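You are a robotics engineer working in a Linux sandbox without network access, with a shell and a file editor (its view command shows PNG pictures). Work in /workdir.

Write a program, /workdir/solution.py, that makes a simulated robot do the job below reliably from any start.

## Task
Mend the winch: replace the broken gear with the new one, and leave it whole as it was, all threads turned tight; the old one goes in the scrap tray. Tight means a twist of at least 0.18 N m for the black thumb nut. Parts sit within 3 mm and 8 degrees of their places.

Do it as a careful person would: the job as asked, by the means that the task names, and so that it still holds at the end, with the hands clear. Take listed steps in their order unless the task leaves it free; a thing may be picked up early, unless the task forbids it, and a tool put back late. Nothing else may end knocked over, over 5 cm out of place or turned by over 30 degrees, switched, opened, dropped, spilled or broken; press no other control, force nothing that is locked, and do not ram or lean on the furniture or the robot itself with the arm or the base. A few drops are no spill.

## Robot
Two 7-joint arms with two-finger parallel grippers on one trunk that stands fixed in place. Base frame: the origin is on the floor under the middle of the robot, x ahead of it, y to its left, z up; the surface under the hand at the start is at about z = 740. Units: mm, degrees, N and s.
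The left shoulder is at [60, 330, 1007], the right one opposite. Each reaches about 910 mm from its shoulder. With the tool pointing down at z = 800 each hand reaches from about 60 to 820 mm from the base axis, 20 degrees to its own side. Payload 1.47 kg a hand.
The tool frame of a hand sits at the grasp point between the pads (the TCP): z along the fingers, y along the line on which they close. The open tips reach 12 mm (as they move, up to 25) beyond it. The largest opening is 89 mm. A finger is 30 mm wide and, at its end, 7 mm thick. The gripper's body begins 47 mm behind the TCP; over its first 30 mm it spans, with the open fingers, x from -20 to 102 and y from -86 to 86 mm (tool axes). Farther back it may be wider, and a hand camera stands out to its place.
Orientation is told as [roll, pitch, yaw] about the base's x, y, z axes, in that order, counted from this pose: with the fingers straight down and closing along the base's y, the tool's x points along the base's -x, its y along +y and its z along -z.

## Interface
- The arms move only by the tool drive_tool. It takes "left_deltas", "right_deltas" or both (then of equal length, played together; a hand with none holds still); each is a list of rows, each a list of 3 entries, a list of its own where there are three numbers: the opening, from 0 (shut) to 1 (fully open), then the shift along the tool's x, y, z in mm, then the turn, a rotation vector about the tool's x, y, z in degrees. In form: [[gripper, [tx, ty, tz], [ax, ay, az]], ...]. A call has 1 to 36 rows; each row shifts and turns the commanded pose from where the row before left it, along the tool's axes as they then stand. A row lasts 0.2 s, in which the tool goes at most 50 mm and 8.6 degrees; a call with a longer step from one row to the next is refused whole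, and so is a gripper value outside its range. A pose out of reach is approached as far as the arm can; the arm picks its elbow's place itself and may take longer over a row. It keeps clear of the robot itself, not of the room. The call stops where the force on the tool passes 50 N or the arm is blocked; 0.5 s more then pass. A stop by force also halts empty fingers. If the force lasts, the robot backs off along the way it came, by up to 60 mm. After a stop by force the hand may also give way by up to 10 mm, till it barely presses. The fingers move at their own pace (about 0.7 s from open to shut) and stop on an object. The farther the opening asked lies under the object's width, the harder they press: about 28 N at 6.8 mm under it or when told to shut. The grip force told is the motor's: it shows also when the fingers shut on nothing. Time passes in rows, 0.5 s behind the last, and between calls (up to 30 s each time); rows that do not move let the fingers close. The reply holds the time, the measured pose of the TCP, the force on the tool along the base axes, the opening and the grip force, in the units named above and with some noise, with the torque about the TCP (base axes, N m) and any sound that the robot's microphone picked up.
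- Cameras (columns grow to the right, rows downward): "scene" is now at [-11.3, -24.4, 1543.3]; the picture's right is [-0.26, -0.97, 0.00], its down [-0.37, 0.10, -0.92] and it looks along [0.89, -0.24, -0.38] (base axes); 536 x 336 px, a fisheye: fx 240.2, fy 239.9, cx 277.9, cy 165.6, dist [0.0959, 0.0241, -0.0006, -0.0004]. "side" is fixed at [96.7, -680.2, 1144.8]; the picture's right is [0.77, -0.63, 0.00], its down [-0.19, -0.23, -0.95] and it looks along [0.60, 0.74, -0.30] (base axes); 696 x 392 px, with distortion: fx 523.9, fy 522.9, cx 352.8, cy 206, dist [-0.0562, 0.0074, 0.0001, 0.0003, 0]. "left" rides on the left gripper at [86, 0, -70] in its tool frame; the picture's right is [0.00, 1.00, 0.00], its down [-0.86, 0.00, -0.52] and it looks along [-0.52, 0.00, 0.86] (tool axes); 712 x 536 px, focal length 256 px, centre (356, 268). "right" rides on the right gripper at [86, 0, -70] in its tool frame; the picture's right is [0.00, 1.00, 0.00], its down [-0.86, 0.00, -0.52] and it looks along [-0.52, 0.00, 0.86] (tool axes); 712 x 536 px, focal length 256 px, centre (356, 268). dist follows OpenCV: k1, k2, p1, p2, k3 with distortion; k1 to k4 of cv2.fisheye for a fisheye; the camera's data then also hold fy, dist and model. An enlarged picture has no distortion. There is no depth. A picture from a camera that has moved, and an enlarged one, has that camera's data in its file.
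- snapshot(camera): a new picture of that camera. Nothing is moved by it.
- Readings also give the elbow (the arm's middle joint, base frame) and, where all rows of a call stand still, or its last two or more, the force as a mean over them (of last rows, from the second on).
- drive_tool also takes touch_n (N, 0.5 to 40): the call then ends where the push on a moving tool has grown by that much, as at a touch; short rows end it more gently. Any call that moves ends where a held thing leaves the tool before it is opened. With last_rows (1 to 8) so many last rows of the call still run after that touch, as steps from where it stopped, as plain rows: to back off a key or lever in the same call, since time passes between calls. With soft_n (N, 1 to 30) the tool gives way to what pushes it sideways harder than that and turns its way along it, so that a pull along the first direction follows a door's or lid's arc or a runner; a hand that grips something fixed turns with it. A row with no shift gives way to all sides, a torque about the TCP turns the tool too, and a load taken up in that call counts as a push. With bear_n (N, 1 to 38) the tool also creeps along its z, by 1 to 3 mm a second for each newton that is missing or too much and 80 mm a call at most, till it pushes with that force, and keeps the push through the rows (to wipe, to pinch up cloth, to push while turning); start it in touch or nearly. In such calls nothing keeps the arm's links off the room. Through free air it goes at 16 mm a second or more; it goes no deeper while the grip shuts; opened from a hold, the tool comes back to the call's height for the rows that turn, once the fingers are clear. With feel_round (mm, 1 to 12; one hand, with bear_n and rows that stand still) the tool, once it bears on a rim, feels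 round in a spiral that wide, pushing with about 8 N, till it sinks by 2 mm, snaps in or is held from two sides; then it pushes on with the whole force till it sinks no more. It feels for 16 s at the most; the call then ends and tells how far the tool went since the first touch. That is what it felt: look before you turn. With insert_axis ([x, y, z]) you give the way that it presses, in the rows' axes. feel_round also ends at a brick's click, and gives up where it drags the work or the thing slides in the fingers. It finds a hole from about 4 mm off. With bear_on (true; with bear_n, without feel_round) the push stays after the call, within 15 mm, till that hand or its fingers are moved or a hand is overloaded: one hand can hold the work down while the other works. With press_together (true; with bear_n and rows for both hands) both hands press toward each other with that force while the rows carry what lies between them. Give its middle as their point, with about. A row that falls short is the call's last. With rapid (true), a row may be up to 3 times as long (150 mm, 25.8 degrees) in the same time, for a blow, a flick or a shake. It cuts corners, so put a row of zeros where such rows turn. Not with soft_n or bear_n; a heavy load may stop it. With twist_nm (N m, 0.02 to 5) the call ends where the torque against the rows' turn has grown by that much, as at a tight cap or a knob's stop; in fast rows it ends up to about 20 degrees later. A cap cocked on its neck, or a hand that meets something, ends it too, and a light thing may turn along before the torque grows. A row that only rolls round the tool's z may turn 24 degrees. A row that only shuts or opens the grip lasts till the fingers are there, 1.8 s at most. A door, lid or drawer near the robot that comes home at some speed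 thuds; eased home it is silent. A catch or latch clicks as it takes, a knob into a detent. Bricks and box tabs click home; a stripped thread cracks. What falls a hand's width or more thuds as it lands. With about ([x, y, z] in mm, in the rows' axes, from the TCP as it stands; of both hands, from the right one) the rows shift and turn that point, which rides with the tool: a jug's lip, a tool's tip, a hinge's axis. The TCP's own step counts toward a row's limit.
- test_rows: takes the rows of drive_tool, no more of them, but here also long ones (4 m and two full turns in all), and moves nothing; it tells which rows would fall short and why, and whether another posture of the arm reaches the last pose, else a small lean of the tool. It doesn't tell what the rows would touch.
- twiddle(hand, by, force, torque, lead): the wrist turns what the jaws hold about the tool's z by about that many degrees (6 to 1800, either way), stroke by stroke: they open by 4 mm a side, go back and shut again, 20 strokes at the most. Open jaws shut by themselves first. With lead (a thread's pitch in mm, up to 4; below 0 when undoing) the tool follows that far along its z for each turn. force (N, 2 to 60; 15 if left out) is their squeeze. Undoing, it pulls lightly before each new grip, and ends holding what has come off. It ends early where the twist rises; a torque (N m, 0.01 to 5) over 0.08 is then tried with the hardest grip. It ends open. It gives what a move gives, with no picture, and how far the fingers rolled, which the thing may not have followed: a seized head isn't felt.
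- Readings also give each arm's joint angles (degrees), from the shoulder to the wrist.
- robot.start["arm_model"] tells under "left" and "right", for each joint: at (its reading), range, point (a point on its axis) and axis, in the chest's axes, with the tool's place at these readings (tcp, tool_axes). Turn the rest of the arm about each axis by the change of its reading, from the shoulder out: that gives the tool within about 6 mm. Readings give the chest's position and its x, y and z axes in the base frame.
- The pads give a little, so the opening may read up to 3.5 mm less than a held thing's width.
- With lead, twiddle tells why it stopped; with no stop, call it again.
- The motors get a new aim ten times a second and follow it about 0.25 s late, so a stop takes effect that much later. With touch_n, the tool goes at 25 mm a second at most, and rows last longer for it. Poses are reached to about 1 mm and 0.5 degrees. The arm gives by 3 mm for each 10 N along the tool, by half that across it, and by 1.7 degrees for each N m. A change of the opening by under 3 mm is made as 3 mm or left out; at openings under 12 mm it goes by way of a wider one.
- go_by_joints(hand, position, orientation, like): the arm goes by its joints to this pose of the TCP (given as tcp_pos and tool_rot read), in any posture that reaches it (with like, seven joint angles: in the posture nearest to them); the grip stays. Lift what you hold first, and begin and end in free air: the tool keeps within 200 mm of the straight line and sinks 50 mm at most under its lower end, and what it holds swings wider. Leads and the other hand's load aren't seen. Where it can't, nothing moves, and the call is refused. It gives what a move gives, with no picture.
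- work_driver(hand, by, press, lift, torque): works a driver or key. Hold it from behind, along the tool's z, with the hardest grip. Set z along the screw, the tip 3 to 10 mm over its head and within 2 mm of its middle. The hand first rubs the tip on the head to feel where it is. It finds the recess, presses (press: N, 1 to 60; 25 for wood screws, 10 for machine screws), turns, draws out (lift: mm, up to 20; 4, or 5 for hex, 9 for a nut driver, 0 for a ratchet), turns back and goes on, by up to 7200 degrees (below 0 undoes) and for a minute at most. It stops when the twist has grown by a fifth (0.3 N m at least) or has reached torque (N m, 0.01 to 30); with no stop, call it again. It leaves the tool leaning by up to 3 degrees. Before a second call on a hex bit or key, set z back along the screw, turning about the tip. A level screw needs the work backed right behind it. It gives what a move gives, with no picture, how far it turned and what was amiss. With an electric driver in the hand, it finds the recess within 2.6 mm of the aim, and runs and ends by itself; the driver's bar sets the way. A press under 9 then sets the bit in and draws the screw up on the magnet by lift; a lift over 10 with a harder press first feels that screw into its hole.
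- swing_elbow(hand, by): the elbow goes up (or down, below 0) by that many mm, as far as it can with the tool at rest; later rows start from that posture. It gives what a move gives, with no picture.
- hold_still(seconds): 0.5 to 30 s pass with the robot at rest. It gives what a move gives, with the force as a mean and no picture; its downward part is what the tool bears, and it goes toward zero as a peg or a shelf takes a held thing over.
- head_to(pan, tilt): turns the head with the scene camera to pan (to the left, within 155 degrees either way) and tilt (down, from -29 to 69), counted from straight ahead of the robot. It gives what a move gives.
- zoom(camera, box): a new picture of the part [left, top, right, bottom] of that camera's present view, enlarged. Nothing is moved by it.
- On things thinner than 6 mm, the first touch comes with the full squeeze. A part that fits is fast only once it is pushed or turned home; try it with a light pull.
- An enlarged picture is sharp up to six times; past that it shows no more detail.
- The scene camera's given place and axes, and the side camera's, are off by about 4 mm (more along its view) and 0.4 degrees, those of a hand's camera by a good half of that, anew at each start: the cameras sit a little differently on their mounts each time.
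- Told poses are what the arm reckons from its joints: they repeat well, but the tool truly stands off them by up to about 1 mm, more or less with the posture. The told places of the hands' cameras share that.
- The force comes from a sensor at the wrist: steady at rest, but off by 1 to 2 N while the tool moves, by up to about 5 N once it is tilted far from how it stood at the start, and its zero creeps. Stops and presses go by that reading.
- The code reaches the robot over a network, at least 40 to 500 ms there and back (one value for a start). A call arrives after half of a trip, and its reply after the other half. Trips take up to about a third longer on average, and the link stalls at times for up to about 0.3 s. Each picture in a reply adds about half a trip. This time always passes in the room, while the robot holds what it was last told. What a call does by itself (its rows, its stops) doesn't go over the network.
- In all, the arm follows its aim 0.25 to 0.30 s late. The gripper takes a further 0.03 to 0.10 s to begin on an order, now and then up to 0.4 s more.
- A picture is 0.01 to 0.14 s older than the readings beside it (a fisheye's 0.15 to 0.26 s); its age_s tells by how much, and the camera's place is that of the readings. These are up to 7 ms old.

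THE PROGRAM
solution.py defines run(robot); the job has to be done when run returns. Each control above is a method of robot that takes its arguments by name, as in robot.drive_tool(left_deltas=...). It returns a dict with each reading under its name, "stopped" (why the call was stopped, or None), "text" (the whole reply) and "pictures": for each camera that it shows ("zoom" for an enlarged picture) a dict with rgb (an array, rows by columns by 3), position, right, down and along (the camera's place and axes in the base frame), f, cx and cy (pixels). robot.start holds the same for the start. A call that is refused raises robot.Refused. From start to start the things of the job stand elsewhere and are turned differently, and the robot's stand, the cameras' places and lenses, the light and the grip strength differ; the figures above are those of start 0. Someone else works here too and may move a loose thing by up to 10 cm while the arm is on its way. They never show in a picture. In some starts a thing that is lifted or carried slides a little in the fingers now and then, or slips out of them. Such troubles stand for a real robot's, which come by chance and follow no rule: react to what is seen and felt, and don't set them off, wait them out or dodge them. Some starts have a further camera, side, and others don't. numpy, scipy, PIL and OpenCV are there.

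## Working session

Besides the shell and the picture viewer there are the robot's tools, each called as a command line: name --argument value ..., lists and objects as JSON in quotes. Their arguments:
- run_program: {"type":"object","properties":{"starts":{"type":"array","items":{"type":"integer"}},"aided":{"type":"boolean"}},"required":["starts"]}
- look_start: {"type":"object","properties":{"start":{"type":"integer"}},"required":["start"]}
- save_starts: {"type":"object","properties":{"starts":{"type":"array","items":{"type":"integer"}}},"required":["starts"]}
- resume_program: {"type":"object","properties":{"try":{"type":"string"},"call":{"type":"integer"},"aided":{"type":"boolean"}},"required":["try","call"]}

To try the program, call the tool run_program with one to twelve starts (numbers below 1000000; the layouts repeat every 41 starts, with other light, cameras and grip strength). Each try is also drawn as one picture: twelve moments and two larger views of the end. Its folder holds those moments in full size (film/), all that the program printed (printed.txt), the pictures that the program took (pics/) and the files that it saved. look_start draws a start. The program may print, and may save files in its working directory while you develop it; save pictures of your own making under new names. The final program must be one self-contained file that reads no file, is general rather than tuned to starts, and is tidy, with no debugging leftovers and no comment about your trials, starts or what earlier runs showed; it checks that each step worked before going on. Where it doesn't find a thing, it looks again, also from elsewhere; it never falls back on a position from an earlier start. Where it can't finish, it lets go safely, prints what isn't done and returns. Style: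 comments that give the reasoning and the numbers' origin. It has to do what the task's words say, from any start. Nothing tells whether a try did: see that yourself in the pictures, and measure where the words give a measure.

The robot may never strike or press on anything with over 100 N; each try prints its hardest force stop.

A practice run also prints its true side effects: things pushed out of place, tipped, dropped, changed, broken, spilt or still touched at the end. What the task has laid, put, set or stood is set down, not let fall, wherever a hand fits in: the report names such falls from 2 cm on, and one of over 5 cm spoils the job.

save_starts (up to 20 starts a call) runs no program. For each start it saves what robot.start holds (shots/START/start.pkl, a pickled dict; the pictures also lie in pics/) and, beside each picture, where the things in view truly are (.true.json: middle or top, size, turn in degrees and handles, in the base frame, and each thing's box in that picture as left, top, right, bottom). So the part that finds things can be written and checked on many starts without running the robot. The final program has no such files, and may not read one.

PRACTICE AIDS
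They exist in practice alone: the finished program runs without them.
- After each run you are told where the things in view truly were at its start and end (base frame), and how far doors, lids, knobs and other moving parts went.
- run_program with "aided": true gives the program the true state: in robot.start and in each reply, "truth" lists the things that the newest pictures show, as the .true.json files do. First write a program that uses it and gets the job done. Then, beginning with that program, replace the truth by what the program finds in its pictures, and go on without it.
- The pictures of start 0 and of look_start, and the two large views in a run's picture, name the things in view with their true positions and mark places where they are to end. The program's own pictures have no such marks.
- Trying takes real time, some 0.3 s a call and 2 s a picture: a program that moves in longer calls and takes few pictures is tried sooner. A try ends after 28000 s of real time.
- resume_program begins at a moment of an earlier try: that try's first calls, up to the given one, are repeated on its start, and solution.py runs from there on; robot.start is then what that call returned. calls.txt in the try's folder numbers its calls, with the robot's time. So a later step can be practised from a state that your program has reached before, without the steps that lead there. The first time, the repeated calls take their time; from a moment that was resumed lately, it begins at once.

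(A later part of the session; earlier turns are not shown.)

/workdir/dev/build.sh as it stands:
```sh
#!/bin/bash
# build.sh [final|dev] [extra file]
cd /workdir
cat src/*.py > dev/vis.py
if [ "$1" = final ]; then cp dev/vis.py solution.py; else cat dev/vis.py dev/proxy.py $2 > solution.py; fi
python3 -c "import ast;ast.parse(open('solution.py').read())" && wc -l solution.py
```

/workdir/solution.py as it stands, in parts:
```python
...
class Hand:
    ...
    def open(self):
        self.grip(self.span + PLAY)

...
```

resume_program --try "023_start95" --call 260 --aided true

```text
start 95: the program ran to its end; ended at 522 s after 64 calls; force stops 0; side effects: none; picture: runs/033_start95/film.png
truly, at the start (base frame, mm): motor pinion middle [696.0, 140.0, 784.0], turned -90.0 degrees; winch drum middle [696.0, 45.0, 784.0], turned -90.0 degrees; new gear middle [522.0, 200.0, 751.0], turned -59.0 degrees; red bridge plate middle [696.0, 87.0, 799.0], turned -90.0 degrees; black thumb nut middle [696.0, 100.0, 808.0], turned -90.0 degrees; broken gear middle [698.0, 100.0, 784.0], turned -90.0 degrees; scrap top [676.0, -190.0, 744.0], turned -90.0 degrees; scrap tray middle [676.0, -190.0, 755.0], turned -90.0 degrees
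truly, at the end (base frame, mm): motor pinion middle [696.0, 140.0, 784.0], turned -90.0 degrees; winch drum middle [696.0, 45.0, 784.0], turned -90.0 degrees; new gear middle [696.0, 100.0, 784.0], turned 0.0 degrees; red bridge plate middle [696.0, 87.0, 799.0], turned -90.0 degrees; black thumb nut middle [696.0, 100.0, 808.0], turned 162.0 degrees; broken gear middle [677.0, -190.0, 755.0], turned -40.0 degrees; scrap top [676.0, -190.0, 744.0], turned -90.0 degrees; winch leaflet middle [917.0, 90.0, 873.0], turned -88.0 degrees; scrap tray middle [676.0, -190.0, 755.0], turned -90.0 degrees; green plug middle [487.0, -581.0, 746.0], turned 90.0 degrees
start [134.0]
0.36 True ['fingers rolled: 54.0', 'stopped: the twist at the wrist rose to the torque asked for'] [110.0] [695.8, 99.8, 829.1]
0.36 True ['fingers rolled: 1.0', 'stopped: the twist at the wrist rose to the torque asked for'] [107.0] [696.2, 99.2, 829.1]
-0.33 [108.0] | -0.41 [110.0] | -0.33 [112.0] | -0.21 [114.0] | -0.27 [115.0] | -0.29 [118.0] | -0.27 [119.0] | -0.26 [121.0] | -0.21 [123.0] | -0.14 [125.0] | -0.21 [128.0] | -0.18 [130.0] | -0.13 [132.0] | -0.06 [134.0] | -0.11 [136.0] | 0.00 [138.0] | -0.10 [140.0] | -0.06 [142.0] | -0.03 [144.0] | -0.07 [146.0] | -0.04 [148.0] | -0.05 [150.0] | -0.04 [152.0] | -0.02 [154.0] | 0.01 [156.0] | 0.00 [158.0] | -0.01 [160.0] | -0.04 [162.0]
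```

```bash
cd /workdir; dev/build.sh final; python3 - <<'EOF'
import ast,re,collections
src=open('solution.py').read(); t=ast.parse(src)
defs=set()
for n in ast.walk(t):
    if isinstance(n,(ast.FunctionDef,ast.ClassDef)): defs.add(n.name)
    if isinstance(n,ast.Name) and isinstance(n.ctx,ast.Store): defs.add(n.id)
    if isinstance(n,ast.Attribute) and isinstance(n.ctx,ast.Store): defs.add(n.attr)
    if isinstance(n,ast.arg): defs.add(n.arg)
    if isinstance(n,ast.alias): defs.add(n.asname or n.name)
uses=collections.Counter()
for n in ast.walk(t):
    if isinstance(n,ast.Name) and isinstance(n.ctx,ast.Load): uses[n.id]+=1
    if isinstance(n,ast.Attribute) and isinstance(n.ctx,ast.Load): uses[n.attr]+=1
print('unused',[d for d in defs if not uses[d]])
# per-function unused locals
for f in ast.walk(t):
    if isinstance(f,ast.FunctionDef):
        st={n.id for n in ast.walk(f) if isinstance(n,ast.Name) and isinstance(n.ctx,ast.Store)}|{a.arg for a in f.args.args}
        ld={n.id for n in ast.walk(f) if isinstance(n,ast.Name) and isinstance(n.ctx,ast.Load)}
        u=st-ld-{'_','self'}
        if u: print(f.name,u)
print(max(map(len,src.split('\n'))))
EOF
grep -n -i "truth\|open(\|pickle\|trial\|start [0-9]\|run [0-9]\|debug\|LOG\|earlier\|TODO" solution.py
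```

```text
1414 solution.py
unused ['_']
100
387:            mask = cv2.morphologyEx(np.uint8(mask) & ~self.hidden, cv2.MORPH_OPEN, np.ones((3, 3)))
613:    def open(self):
1126:        hand.open()
1199:        hand.open()
1265:            hand.open()
1296:            hand.open()
1302:        hand.open()
1326:        hand.open()
```

run_program --starts '[30,31,32,33,34,35,36,37,38,39,40]'

```text
start 30: the program ran to its end; ended at 440 s after 263 calls; force stops 0; side effects: none; picture: runs/034_start30/film.png
truly, at the start (base frame, mm): motor pinion middle [596.0, -9.0, 784.0], turned -90.0 degrees; winch drum middle [596.0, -105.0, 784.0], turned -90.0 degrees; new gear middle [431.0, 56.0, 751.0], turned -126.0 degrees; red bridge plate middle [596.0, -63.0, 799.0], turned -90.0 degrees; black thumb nut middle [596.0, -50.0, 808.0], turned -90.0 degrees; broken gear middle [598.0, -50.0, 784.0], turned -90.0 degrees; scrap top [576.0, -340.0, 744.0], turned -90.0 degrees; scrap tray middle [576.0, -340.0, 755.0], turned -90.0 degrees
truly, at the end (base frame, mm): motor pinion middle [596.0, -9.0, 784.0], turned -90.0 degrees; winch drum middle [596.0, -105.0, 784.0], turned -90.0 degrees; new gear middle [596.0, -50.0, 784.0], turned -54.0 degrees; red bridge plate middle [596.0, -62.0, 799.0], turned -90.0 degrees; black thumb nut middle [596.0, -50.0, 808.0], turned 107.0 degrees; broken gear middle [578.0, -339.0, 755.0], turned -40.0 degrees; scrap top [576.0, -340.0, 744.0], turned -90.0 degrees; scrap tray middle [576.0, -340.0, 755.0], turned -90.0 degrees
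Done: find the winch, the new gear and the scrap tray.
Done: take the thumb nut off.
Done: take the bridge plate off.
Done: put the broken gear in the scrap tray.
Done: fit the new gear.
Done: put the bridge plate back.
Done: put the thumb nut back.
Done: turn the thumb nut tight.
Done: take the hands clear.

start 31: the program ran to its end; ended at 485 s after 264 calls; force stops 0; side effects: none; picture: runs/034_start31/film.png
truly, at the start (base frame, mm): motor pinion middle [696.0, 90.0, 784.0], turned -90.0 degrees; winch drum middle [696.0, -5.0, 784.0], turned -90.0 degrees; new gear middle [738.0, 253.0, 751.0], turned 10.0 degrees; red bridge plate middle [696.0, 37.0, 799.0], turned -90.0 degrees; black thumb nut middle [696.0, 50.0, 808.0], turned -90.0 degrees; broken gear middle [698.0, 50.0, 784.0], turned -90.0 degrees; scrap top [676.0, -240.0, 744.0], turned -90.0 degrees; scrap tray middle [676.0, -240.0, 755.0], turned -90.0 degrees
truly, at the end (base frame, mm): motor pinion middle [696.0, 90.0, 784.0], turned -90.0 degrees; winch drum middle [696.0, -5.0, 784.0], turned -90.0 degrees; new gear middle [696.0, 50.0, 784.0], turned 54.0 degrees; red bridge plate middle [696.0, 37.0, 799.0], turned -90.0 degrees; black thumb nut middle [696.0, 50.0, 808.0], turned 91.0 degrees; broken gear middle [678.0, -240.0, 755.0], turned -58.0 degrees; scrap top [676.0, -240.0, 744.0], turned -90.0 degrees; scrap tray middle [676.0, -240.0, 755.0], turned -90.0 degrees
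Done: find the winch, the new gear and the scrap tray.
Trying again: the thumb nut has left the fingers.
Done: take the thumb nut off.
Done: take the bridge plate off.
Done: put the broken gear in the scrap tray.
Done: fit the new gear.
Done: put the bridge plate back.
Done: put the thumb nut back.
Done: turn the thumb nut tight.
Done: take the hands clear.

start 32: the program ran to its end; ended at 679 s after 369 calls; force stops 0; side effects: none; picture: runs/034_start32/film.png
truly, at the start (base frame, mm): motor pinion middle [646.0, 91.0, 784.0], turned -90.0 degrees; winch drum middle [646.0, -5.0, 784.0], turned -90.0 degrees; new gear middle [556.0, 282.0, 751.0], turned 65.0 degrees; red bridge plate middle [646.0, 37.0, 799.0], turned -90.0 degrees; black thumb nut middle [646.0, 50.0, 808.0], turned -90.0 degrees; broken gear middle [648.0, 50.0, 784.0], turned -90.0 degrees; scrap top [626.0, -240.0, 744.0], turned -90.0 degrees; scrap tray middle [626.0, -240.0, 755.0], turned -90.0 degrees
truly, at the end (base frame, mm): motor pinion middle [646.0, 91.0, 784.0], turned -90.0 degrees; winch drum middle [646.0, -5.0, 784.0], turned -90.0 degrees; new gear middle [646.0, 50.0, 784.0], turned -18.0 degrees; red bridge plate middle [646.0, 37.0, 799.0], turned -90.0 degrees; black thumb nut middle [646.0, 50.0, 808.0], turned 97.0 degrees; broken gear middle [627.0, -240.0, 755.0], turned -30.0 degrees; scrap top [626.0, -240.0, 744.0], turned -90.0 degrees; scrap tray middle [626.0, -240.0, 755.0], turned -90.0 degrees
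Done: find the winch, the new gear and the scrap tray.
Done: take the thumb nut off.
Done: take the bridge plate off.
Done: put the broken gear in the scrap tray.
Trying again: the new gear has left the fingers.
Trying again: the new gear has left the fingers.
Done: fit the new gear.
Trying again: the bridge plate has left the fingers.
Done: put the bridge plate back.
Done: put the thumb nut back.
Done: turn the thumb nut tight.
Done: take the hands clear.

start 33: the program ran to its end; ended at 454 s after 267 calls; force stops 0; side effects: none; picture: runs/034_start33/film.png
truly, at the start (base frame, mm): motor pinion middle [596.0, 141.0, 784.0], turned -90.0 degrees; winch drum middle [596.0, 45.0, 784.0], turned -90.0 degrees; new gear middle [473.0, 291.0, 751.0], turned -166.0 degrees; red bridge plate middle [596.0, 87.0, 799.0], turned -90.0 degrees; black thumb nut middle [596.0, 100.0, 808.0], turned -90.0 degrees; broken gear middle [598.0, 100.0, 784.0], turned -90.0 degrees; scrap top [576.0, -190.0, 744.0], turned -90.0 degrees; scrap tray middle [576.0, -190.0, 755.0], turned -90.0 degrees; winch leaflet middle [831.0, 159.0, 873.0], turned -85.0 degrees
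truly, at the end (base frame, mm): motor pinion middle [596.0, 141.0, 784.0], turned -90.0 degrees; winch drum middle [596.0, 45.0, 784.0], turned -90.0 degrees; new gear middle [596.0, 100.0, 784.0], turned -108.0 degrees; red bridge plate middle [596.0, 87.0, 799.0], turned -90.0 degrees; black thumb nut middle [596.0, 100.0, 808.0], turned 111.0 degrees; broken gear middle [577.0, -188.0, 755.0], turned -30.0 degrees; scrap top [576.0, -190.0, 744.0], turned -90.0 degrees; scrap tray middle [576.0, -190.0, 755.0], turned -90.0 degrees
Done: find the winch, the new gear and the scrap tray.
Done: take the thumb nut off.
Done: take the bridge plate off.
Done: put the broken gear in the scrap tray.
Done: fit the new gear.
Done: put the bridge plate back.
Done: put the thumb nut back.
Done: turn the thumb nut tight.
Done: take the hands clear.

start 34: the program ran to its end; ended at 511 s after 264 calls; force stops 0; side effects: none; picture: runs/034_start34/film.png
truly, at the start (base frame, mm): motor pinion middle [646.0, 41.0, 784.0], turned -90.0 degrees; winch drum middle [646.0, -55.0, 784.0], turned -90.0 degrees; new gear middle [640.0, 197.0, 751.0], turned 30.0 degrees; red bridge plate middle [646.0, -13.0, 799.0], turned -90.0 degrees; black thumb nut middle [646.0, 0.0, 808.0], turned -90.0 degrees; broken gear middle [648.0, 0.0, 784.0], turned -90.0 degrees; scrap top [626.0, -290.0, 744.0], turned -90.0 degrees; scrap tray middle [626.0, -290.0, 755.0], turned -90.0 degrees
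truly, at the end (base frame, mm): motor pinion middle [646.0, 41.0, 784.0], turned -90.0 degrees; winch drum middle [646.0, -55.0, 784.0], turned -90.0 degrees; new gear middle [646.0, 0.0, 784.0], turned 90.0 degrees; red bridge plate middle [647.0, -13.0, 799.0], turned -90.0 degrees; black thumb nut middle [646.0, 0.0, 808.0], turned 105.0 degrees; broken gear middle [628.0, -290.0, 755.0], turned -38.0 degrees; scrap top [626.0, -290.0, 744.0], turned -90.0 degrees; scrap tray middle [626.0, -290.0, 755.0], turned -90.0 degrees
Done: find the winch, the new gear and the scrap tray.
Done: take the thumb nut off.
Done: take the bridge plate off.
Done: put the broken gear in the scrap tray.
Done: fit the new gear.
Done: put the bridge plate back.
Done: put the thumb nut back.
Done: turn the thumb nut tight.
Done: take the hands clear.

start 35: the program ran to its end; ended at 454 s after 264 calls; force stops 0; side effects: none; picture: runs/034_start35/film.png
truly, at the start (base frame, mm): motor pinion middle [596.0, 140.0, 784.0], turned -90.0 degrees; winch drum middle [596.0, 45.0, 784.0], turned -90.0 degrees; new gear middle [362.0, 202.0, 751.0], turned -91.0 degrees; red bridge plate middle [596.0, 87.0, 799.0], turned -90.0 degrees; black thumb nut middle [596.0, 100.0, 808.0], turned -90.0 degrees; broken gear middle [598.0, 100.0, 784.0], turned -90.0 degrees; scrap top [576.0, -190.0, 744.0], turned -90.0 degrees; scrap tray middle [576.0, -190.0, 755.0], turned -90.0 degrees
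truly, at the end (base frame, mm): motor pinion middle [596.0, 140.0, 784.0], turned -90.0 degrees; winch drum middle [596.0, 45.0, 784.0], turned -90.0 degrees; new gear middle [596.0, 100.0, 784.0], turned -18.0 degrees; red bridge plate middle [596.0, 87.0, 799.0], turned -90.0 degrees; black thumb nut middle [596.0, 100.0, 808.0], turned 99.0 degrees; broken gear middle [579.0, -188.0, 755.0], turned -28.0 degrees; scrap top [576.0, -190.0, 744.0], turned -90.0 degrees; scrap tray middle [576.0, -190.0, 755.0], turned -90.0 degrees
Done: find the winch, the new gear and the scrap tray.
Done: take the thumb nut off.
Done: take the bridge plate off.
Done: put the broken gear in the scrap tray.
Done: fit the new gear.
Done: put the bridge plate back.
Done: put the thumb nut back.
Done: turn the thumb nut tight.
Done: take the hands clear.

start 36: the program ran to its end; ended at 540 s after 269 calls; force stops 0; side effects: none; picture: runs/034_start36/film.png
truly, at the start (base frame, mm): motor pinion middle [696.0, -9.0, 784.0], turned -90.0 degrees; winch drum middle [696.0, -105.0, 784.0], turned -90.0 degrees; new gear middle [689.0, 245.0, 751.0], turned -57.0 degrees; red bridge plate middle [696.0, -63.0, 799.0], turned -90.0 degrees; black thumb nut middle [696.0, -50.0, 808.0], turned -90.0 degrees; broken gear middle [698.0, -50.0, 784.0], turned -90.0 degrees; scrap top [676.0, -340.0, 744.0], turned -90.0 degrees; scrap tray middle [676.0, -340.0, 755.0], turned -90.0 degrees
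truly, at the end (base frame, mm): motor pinion middle [696.0, -9.0, 784.0], turned -90.0 degrees; winch drum middle [696.0, -105.0, 784.0], turned -90.0 degrees; new gear middle [696.0, -50.0, 784.0], turned -18.0 degrees; red bridge plate middle [696.0, -63.0, 799.0], turned -90.0 degrees; black thumb nut middle [696.0, -50.0, 808.0], turned -125.0 degrees; broken gear middle [680.0, -340.0, 755.0], turned -40.0 degrees; scrap top [676.0, -340.0, 744.0], turned -90.0 degrees; scrap tray middle [676.0, -340.0, 755.0], turned -90.0 degrees
Done: find the winch, the new gear and the scrap tray.
Done: take the thumb nut off.
Done: take the bridge plate off.
Done: put the broken gear in the scrap tray.
Trying again: the new gear isn't where it was.
Done: fit the new gear.
Done: put the bridge plate back.
Done: put the thumb nut back.
Done: turn the thumb nut tight.
Done: take the hands clear.

start 37: the program ran to its end; ended at 566 s after 288 calls; force stops 0; side effects: none; picture: runs/034_start37/film.png
truly, at the start (base frame, mm): motor pinion middle [696.0, -59.0, 784.0], turned -90.0 degrees; winch drum middle [696.0, -155.0, 784.0], turned -90.0 degrees; new gear middle [518.0, -85.0, 751.0], turned -157.0 degrees; red bridge plate middle [696.0, -113.0, 799.0], turned -90.0 degrees; black thumb nut middle [696.0, -100.0, 808.0], turned -90.0 degrees; broken gear middle [698.0, -100.0, 784.0], turned -90.0 degrees; scrap top [676.0, -390.0, 744.0], turned -90.0 degrees; scrap tray middle [676.0, -390.0, 755.0], turned -90.0 degrees
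truly, at the end (base frame, mm): motor pinion middle [696.0, -59.0, 784.0], turned -90.0 degrees; winch drum middle [696.0, -155.0, 784.0], turned -90.0 degrees; new gear middle [696.0, -100.0, 784.0], turned 125.0 degrees; red bridge plate middle [696.0, -113.0, 799.0], turned -90.0 degrees; black thumb nut middle [696.0, -100.0, 808.0], turned -83.0 degrees; broken gear middle [678.0, -389.0, 755.0], turned -50.0 degrees; scrap top [676.0, -390.0, 744.0], turned -90.0 degrees; scrap tray middle [676.0, -390.0, 755.0], turned -90.0 degrees
Done: find the winch, the new gear and the scrap tray.
Done: take the thumb nut off.
Done: take the bridge plate off.
Done: put the broken gear in the scrap tray.
Done: fit the new gear.
Done: put the bridge plate back.
Trying again: the thumb nut isn't where it was.
Trying again: the thumb nut has left the fingers.
Done: put the thumb nut back.
Done: turn the thumb nut tight.
Done: take the hands clear.

start 38: the program ran to its end; ended at 509 s after 268 calls; force stops 0; side effects: none; picture: runs/034_start38/film.png
truly, at the start (base frame, mm): motor pinion middle [596.0, 141.0, 784.0], turned -90.0 degrees; winch drum middle [596.0, 45.0, 784.0], turned -90.0 degrees; new gear middle [479.0, 285.0, 751.0], turned 4.0 degrees; red bridge plate middle [596.0, 87.0, 799.0], turned -90.0 degrees; black thumb nut middle [596.0, 100.0, 808.0], turned -90.0 degrees; broken gear middle [598.0, 100.0, 784.0], turned -90.0 degrees; scrap top [576.0, -190.0, 744.0], turned -90.0 degrees; scrap tray middle [576.0, -190.0, 755.0], turned -90.0 degrees
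truly, at the end (base frame, mm): motor pinion middle [596.0, 141.0, 784.0], turned -90.0 degrees; winch drum middle [596.0, 45.0, 784.0], turned -90.0 degrees; new gear middle [596.0, 100.0, 784.0], turned 54.0 degrees; red bridge plate middle [596.0, 87.0, 799.0], turned -90.0 degrees; black thumb nut middle [596.0, 100.0, 808.0], turned 101.0 degrees; broken gear middle [580.0, -189.0, 755.0], turned -30.0 degrees; scrap top [576.0, -190.0, 744.0], turned -90.0 degrees; scrap tray middle [576.0, -190.0, 755.0], turned -90.0 degrees
Done: find the winch, the new gear and the scrap tray.
Done: take the thumb nut off.
Done: take the bridge plate off.
Done: put the broken gear in the scrap tray.
Done: fit the new gear.
Done: put the bridge plate back.
Done: put the thumb nut back.
Done: turn the thumb nut tight.
Done: take the hands clear.

start 39: the program ran to its end; ended at 481 s after 259 calls; force stops 0; side effects: none; picture: runs/034_start39/film.png
truly, at the start (base frame, mm): motor pinion middle [596.0, 91.0, 784.0], turned -90.0 degrees; winch drum middle [596.0, -5.0, 784.0], turned -90.0 degrees; new gear middle [396.0, 125.0, 751.0], turned 66.0 degrees; red bridge plate middle [596.0, 37.0, 799.0], turned -90.0 degrees; black thumb nut middle [596.0, 50.0, 808.0], turned -90.0 degrees; broken gear middle [598.0, 50.0, 784.0], turned -90.0 degrees; scrap top [576.0, -240.0, 744.0], turned -90.0 degrees; scrap tray middle [576.0, -240.0, 755.0], turned -90.0 degrees
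truly, at the end (base frame, mm): motor pinion middle [596.0, 91.0, 784.0], turned -90.0 degrees; winch drum middle [596.0, -5.0, 784.0], turned -90.0 degrees; new gear middle [596.0, 50.0, 784.0], turned 144.0 degrees; red bridge plate middle [596.0, 38.0, 799.0], turned -90.0 degrees; black thumb nut middle [596.0, 50.0, 808.0], turned -122.0 degrees; broken gear middle [578.0, -239.0, 755.0], turned -29.0 degrees; scrap top [576.0, -240.0, 744.0], turned -90.0 degrees; scrap tray middle [576.0, -240.0, 755.0], turned -90.0 degrees
Done: find the winch, the new gear and the scrap tray.
Done: take the thumb nut off.
Done: take the bridge plate off.
Done: put the broken gear in the scrap tray.
Done: fit the new gear.
Done: put the bridge plate back.
Done: put the thumb nut back.
Done: turn the thumb nut tight.
Done: take the hands clear.

start 40: the program ran to its end; ended at 478 s after 281 calls; force stops 0; side effects: none; picture: runs/034_start40/film.png
truly, at the start (base frame, mm): motor pinion middle [646.0, 91.0, 784.0], turned -90.0 degrees; winch drum middle [646.0, -5.0, 784.0], turned -90.0 degrees; new gear middle [694.0, 234.0, 751.0], turned -130.0 degrees; red bridge plate middle [646.0, 37.0, 799.0], turned -90.0 degrees; black thumb nut middle [646.0, 50.0, 808.0], turned -90.0 degrees; broken gear middle [648.0, 50.0, 784.0], turned -90.0 degrees; scrap top [626.0, -240.0, 744.0], turned -90.0 degrees; scrap tray middle [626.0, -240.0, 755.0], turned -90.0 degrees
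truly, at the end (base frame, mm): motor pinion middle [646.0, 91.0, 784.0], turned -90.0 degrees; winch drum middle [646.0, -5.0, 784.0], turned -90.0 degrees; new gear middle [646.0, 50.0, 784.0], turned -71.0 degrees; red bridge plate middle [647.0, 38.0, 799.0], turned -90.0 degrees; black thumb nut middle [646.0, 50.0, 808.0], turned 99.0 degrees; broken gear middle [627.0, -239.0, 755.0], turned -19.0 degrees; scrap top [626.0, -240.0, 744.0], turned -90.0 degrees; scrap tray middle [626.0, -240.0, 755.0], turned -90.0 degrees
Done: find the winch, the new gear and the scrap tray.
Done: take the thumb nut off.
Done: take the bridge plate off.
Done: put the broken gear in the scrap tray.
Trying again: the new gear isn't where it was.
Done: fit the new gear.
Done: put the bridge plate back.
Done: put the thumb nut back.
Done: turn the thumb nut tight.
Done: take the hands clear.
```

```bash
cd /workdir; ls runs/034_start32 runs/034_start32/film; ls runs/034_start32/pics | tail -4; python3 - <<'EOF'
import glob
from PIL import Image, ImageDraw
W,H=400,300
sheet=Image.new('RGB',(4*W,3*H))
for i,s in enumerate(range(30,41)):
    z=sorted(glob.glob(f'runs/034_start{s}/pics/*zoom*.png')+glob.glob(f'runs/034_start{s}/pics/*zoom*.jpg'))
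    im=Image.open(z[-1]).convert('RGB').resize((W,H)); ImageDraw.Draw(im).text((5,5),str(s),fill='yellow')
    sheet.paste(im,((i%4)*W,(i//4)*H))
sheet.save('dev/final_ends.png')
EOF
cmp solution.py dev/vis.py && echo same
```

```text
runs/034_start32:
calls.txt
film
film.png
pics
printed.txt
solution.py

runs/034_start32/film:
00_0s.png
01_24s.png
02_67s.png
03_94s.png
04_122s.png
05_159s.png
06_223s.png
07_280s.png
08_349s.png
09_439s.png
10_609s.png
11_679s.png
414_left.json
414_left.png
415_zoom.json
415_zoom.png
same
```

View /workdir/runs/034_start32/film.png

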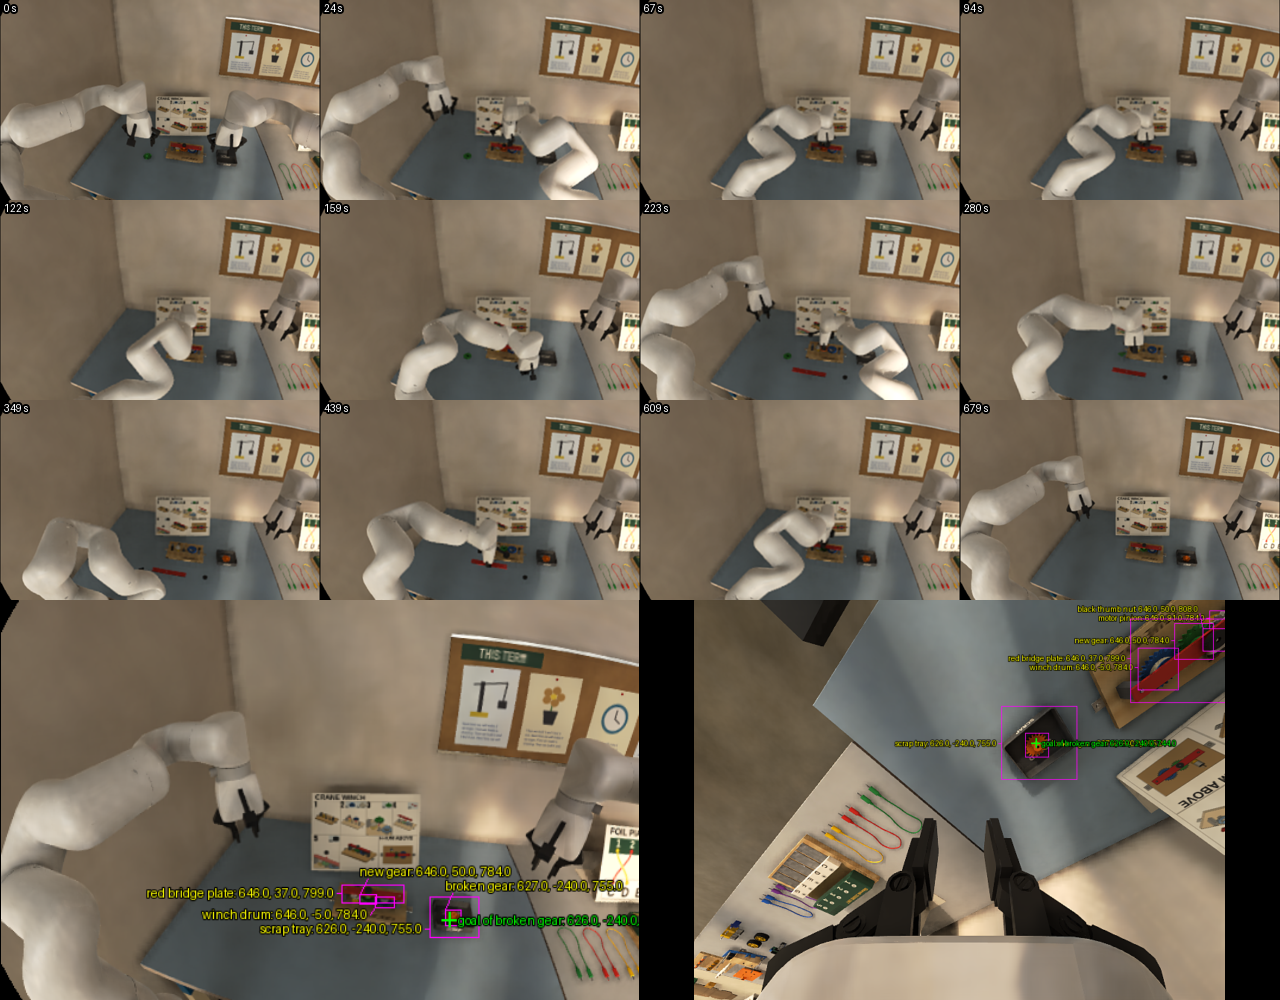

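View /workdir/dev/final_ends.png

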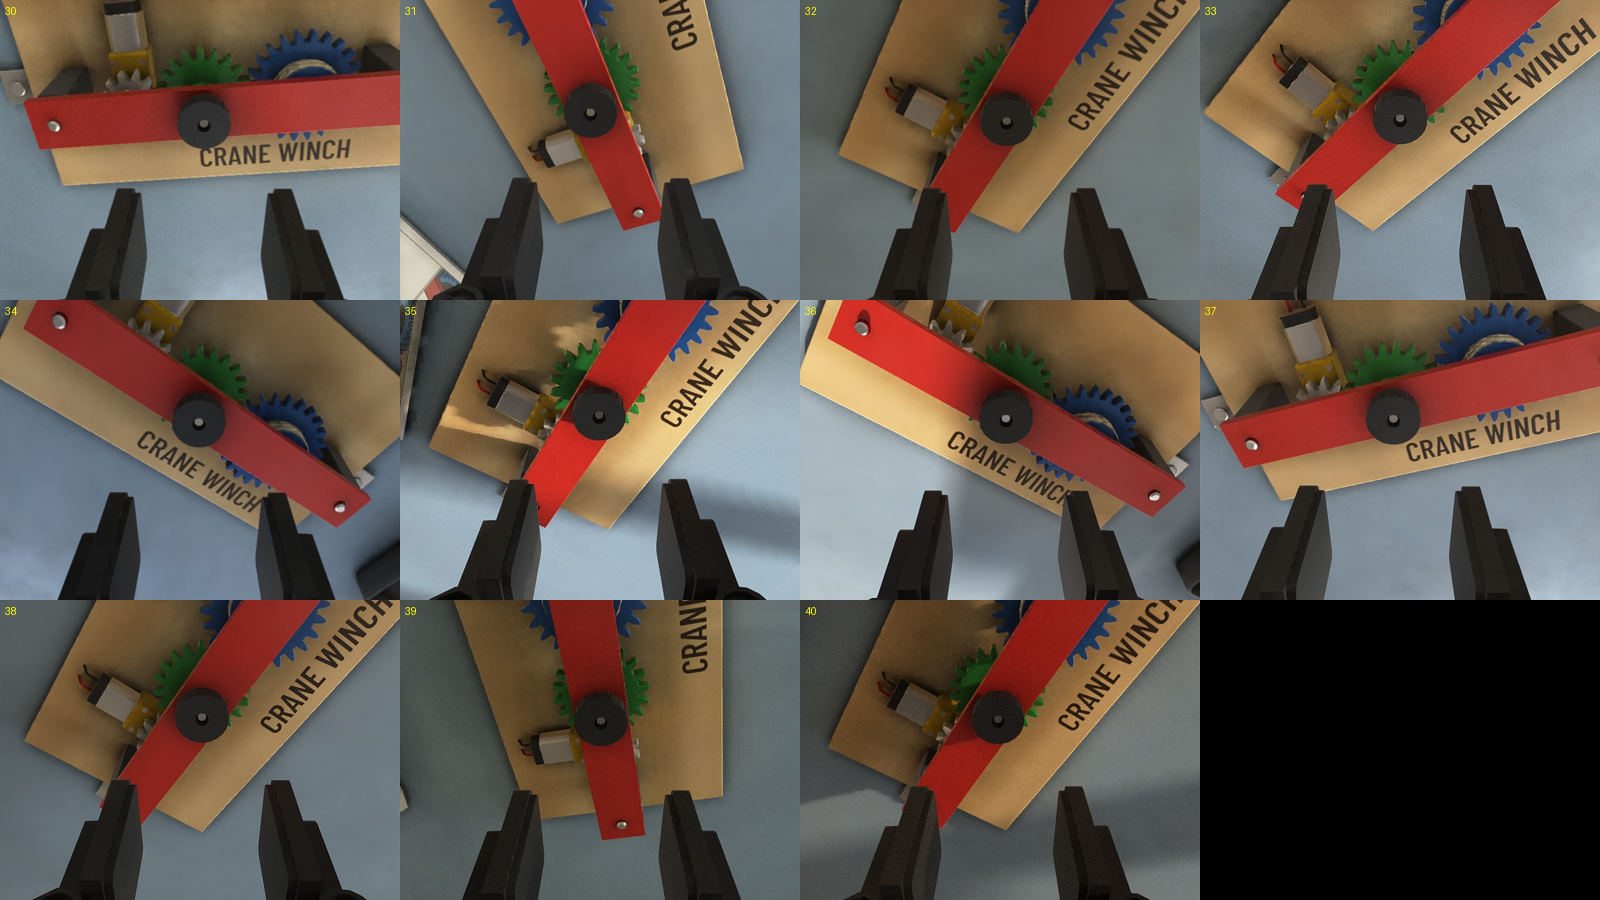

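```bash
cd /workdir; cmp solution.py runs/034_start40/solution.py && echo "solution.py is the tested file"; grep -c twiddle runs/034_start*/calls.txt; cat runs/034_start*/printed.txt | grep -v "^Done" | sort | uniq -c
```

```text
solution.py is the tested file
runs/034_start30/calls.txt:2
runs/034_start31/calls.txt:2
runs/034_start32/calls.txt:2
runs/034_start33/calls.txt:2
runs/034_start34/calls.txt:2
runs/034_start35/calls.txt:2
runs/034_start36/calls.txt:2
runs/034_start37/calls.txt:2
runs/034_start38/calls.txt:2
runs/034_start39/calls.txt:2
runs/034_start40/calls.txt:2
      1 Trying again: the bridge plate has left the fingers.
      2 Trying again: the new gear has left the fingers.
      2 Trying again: the new gear isn't where it was.
      2 Trying again: the thumb nut has left the fingers.
      1 Trying again: the thumb nut isn't where it was.
```

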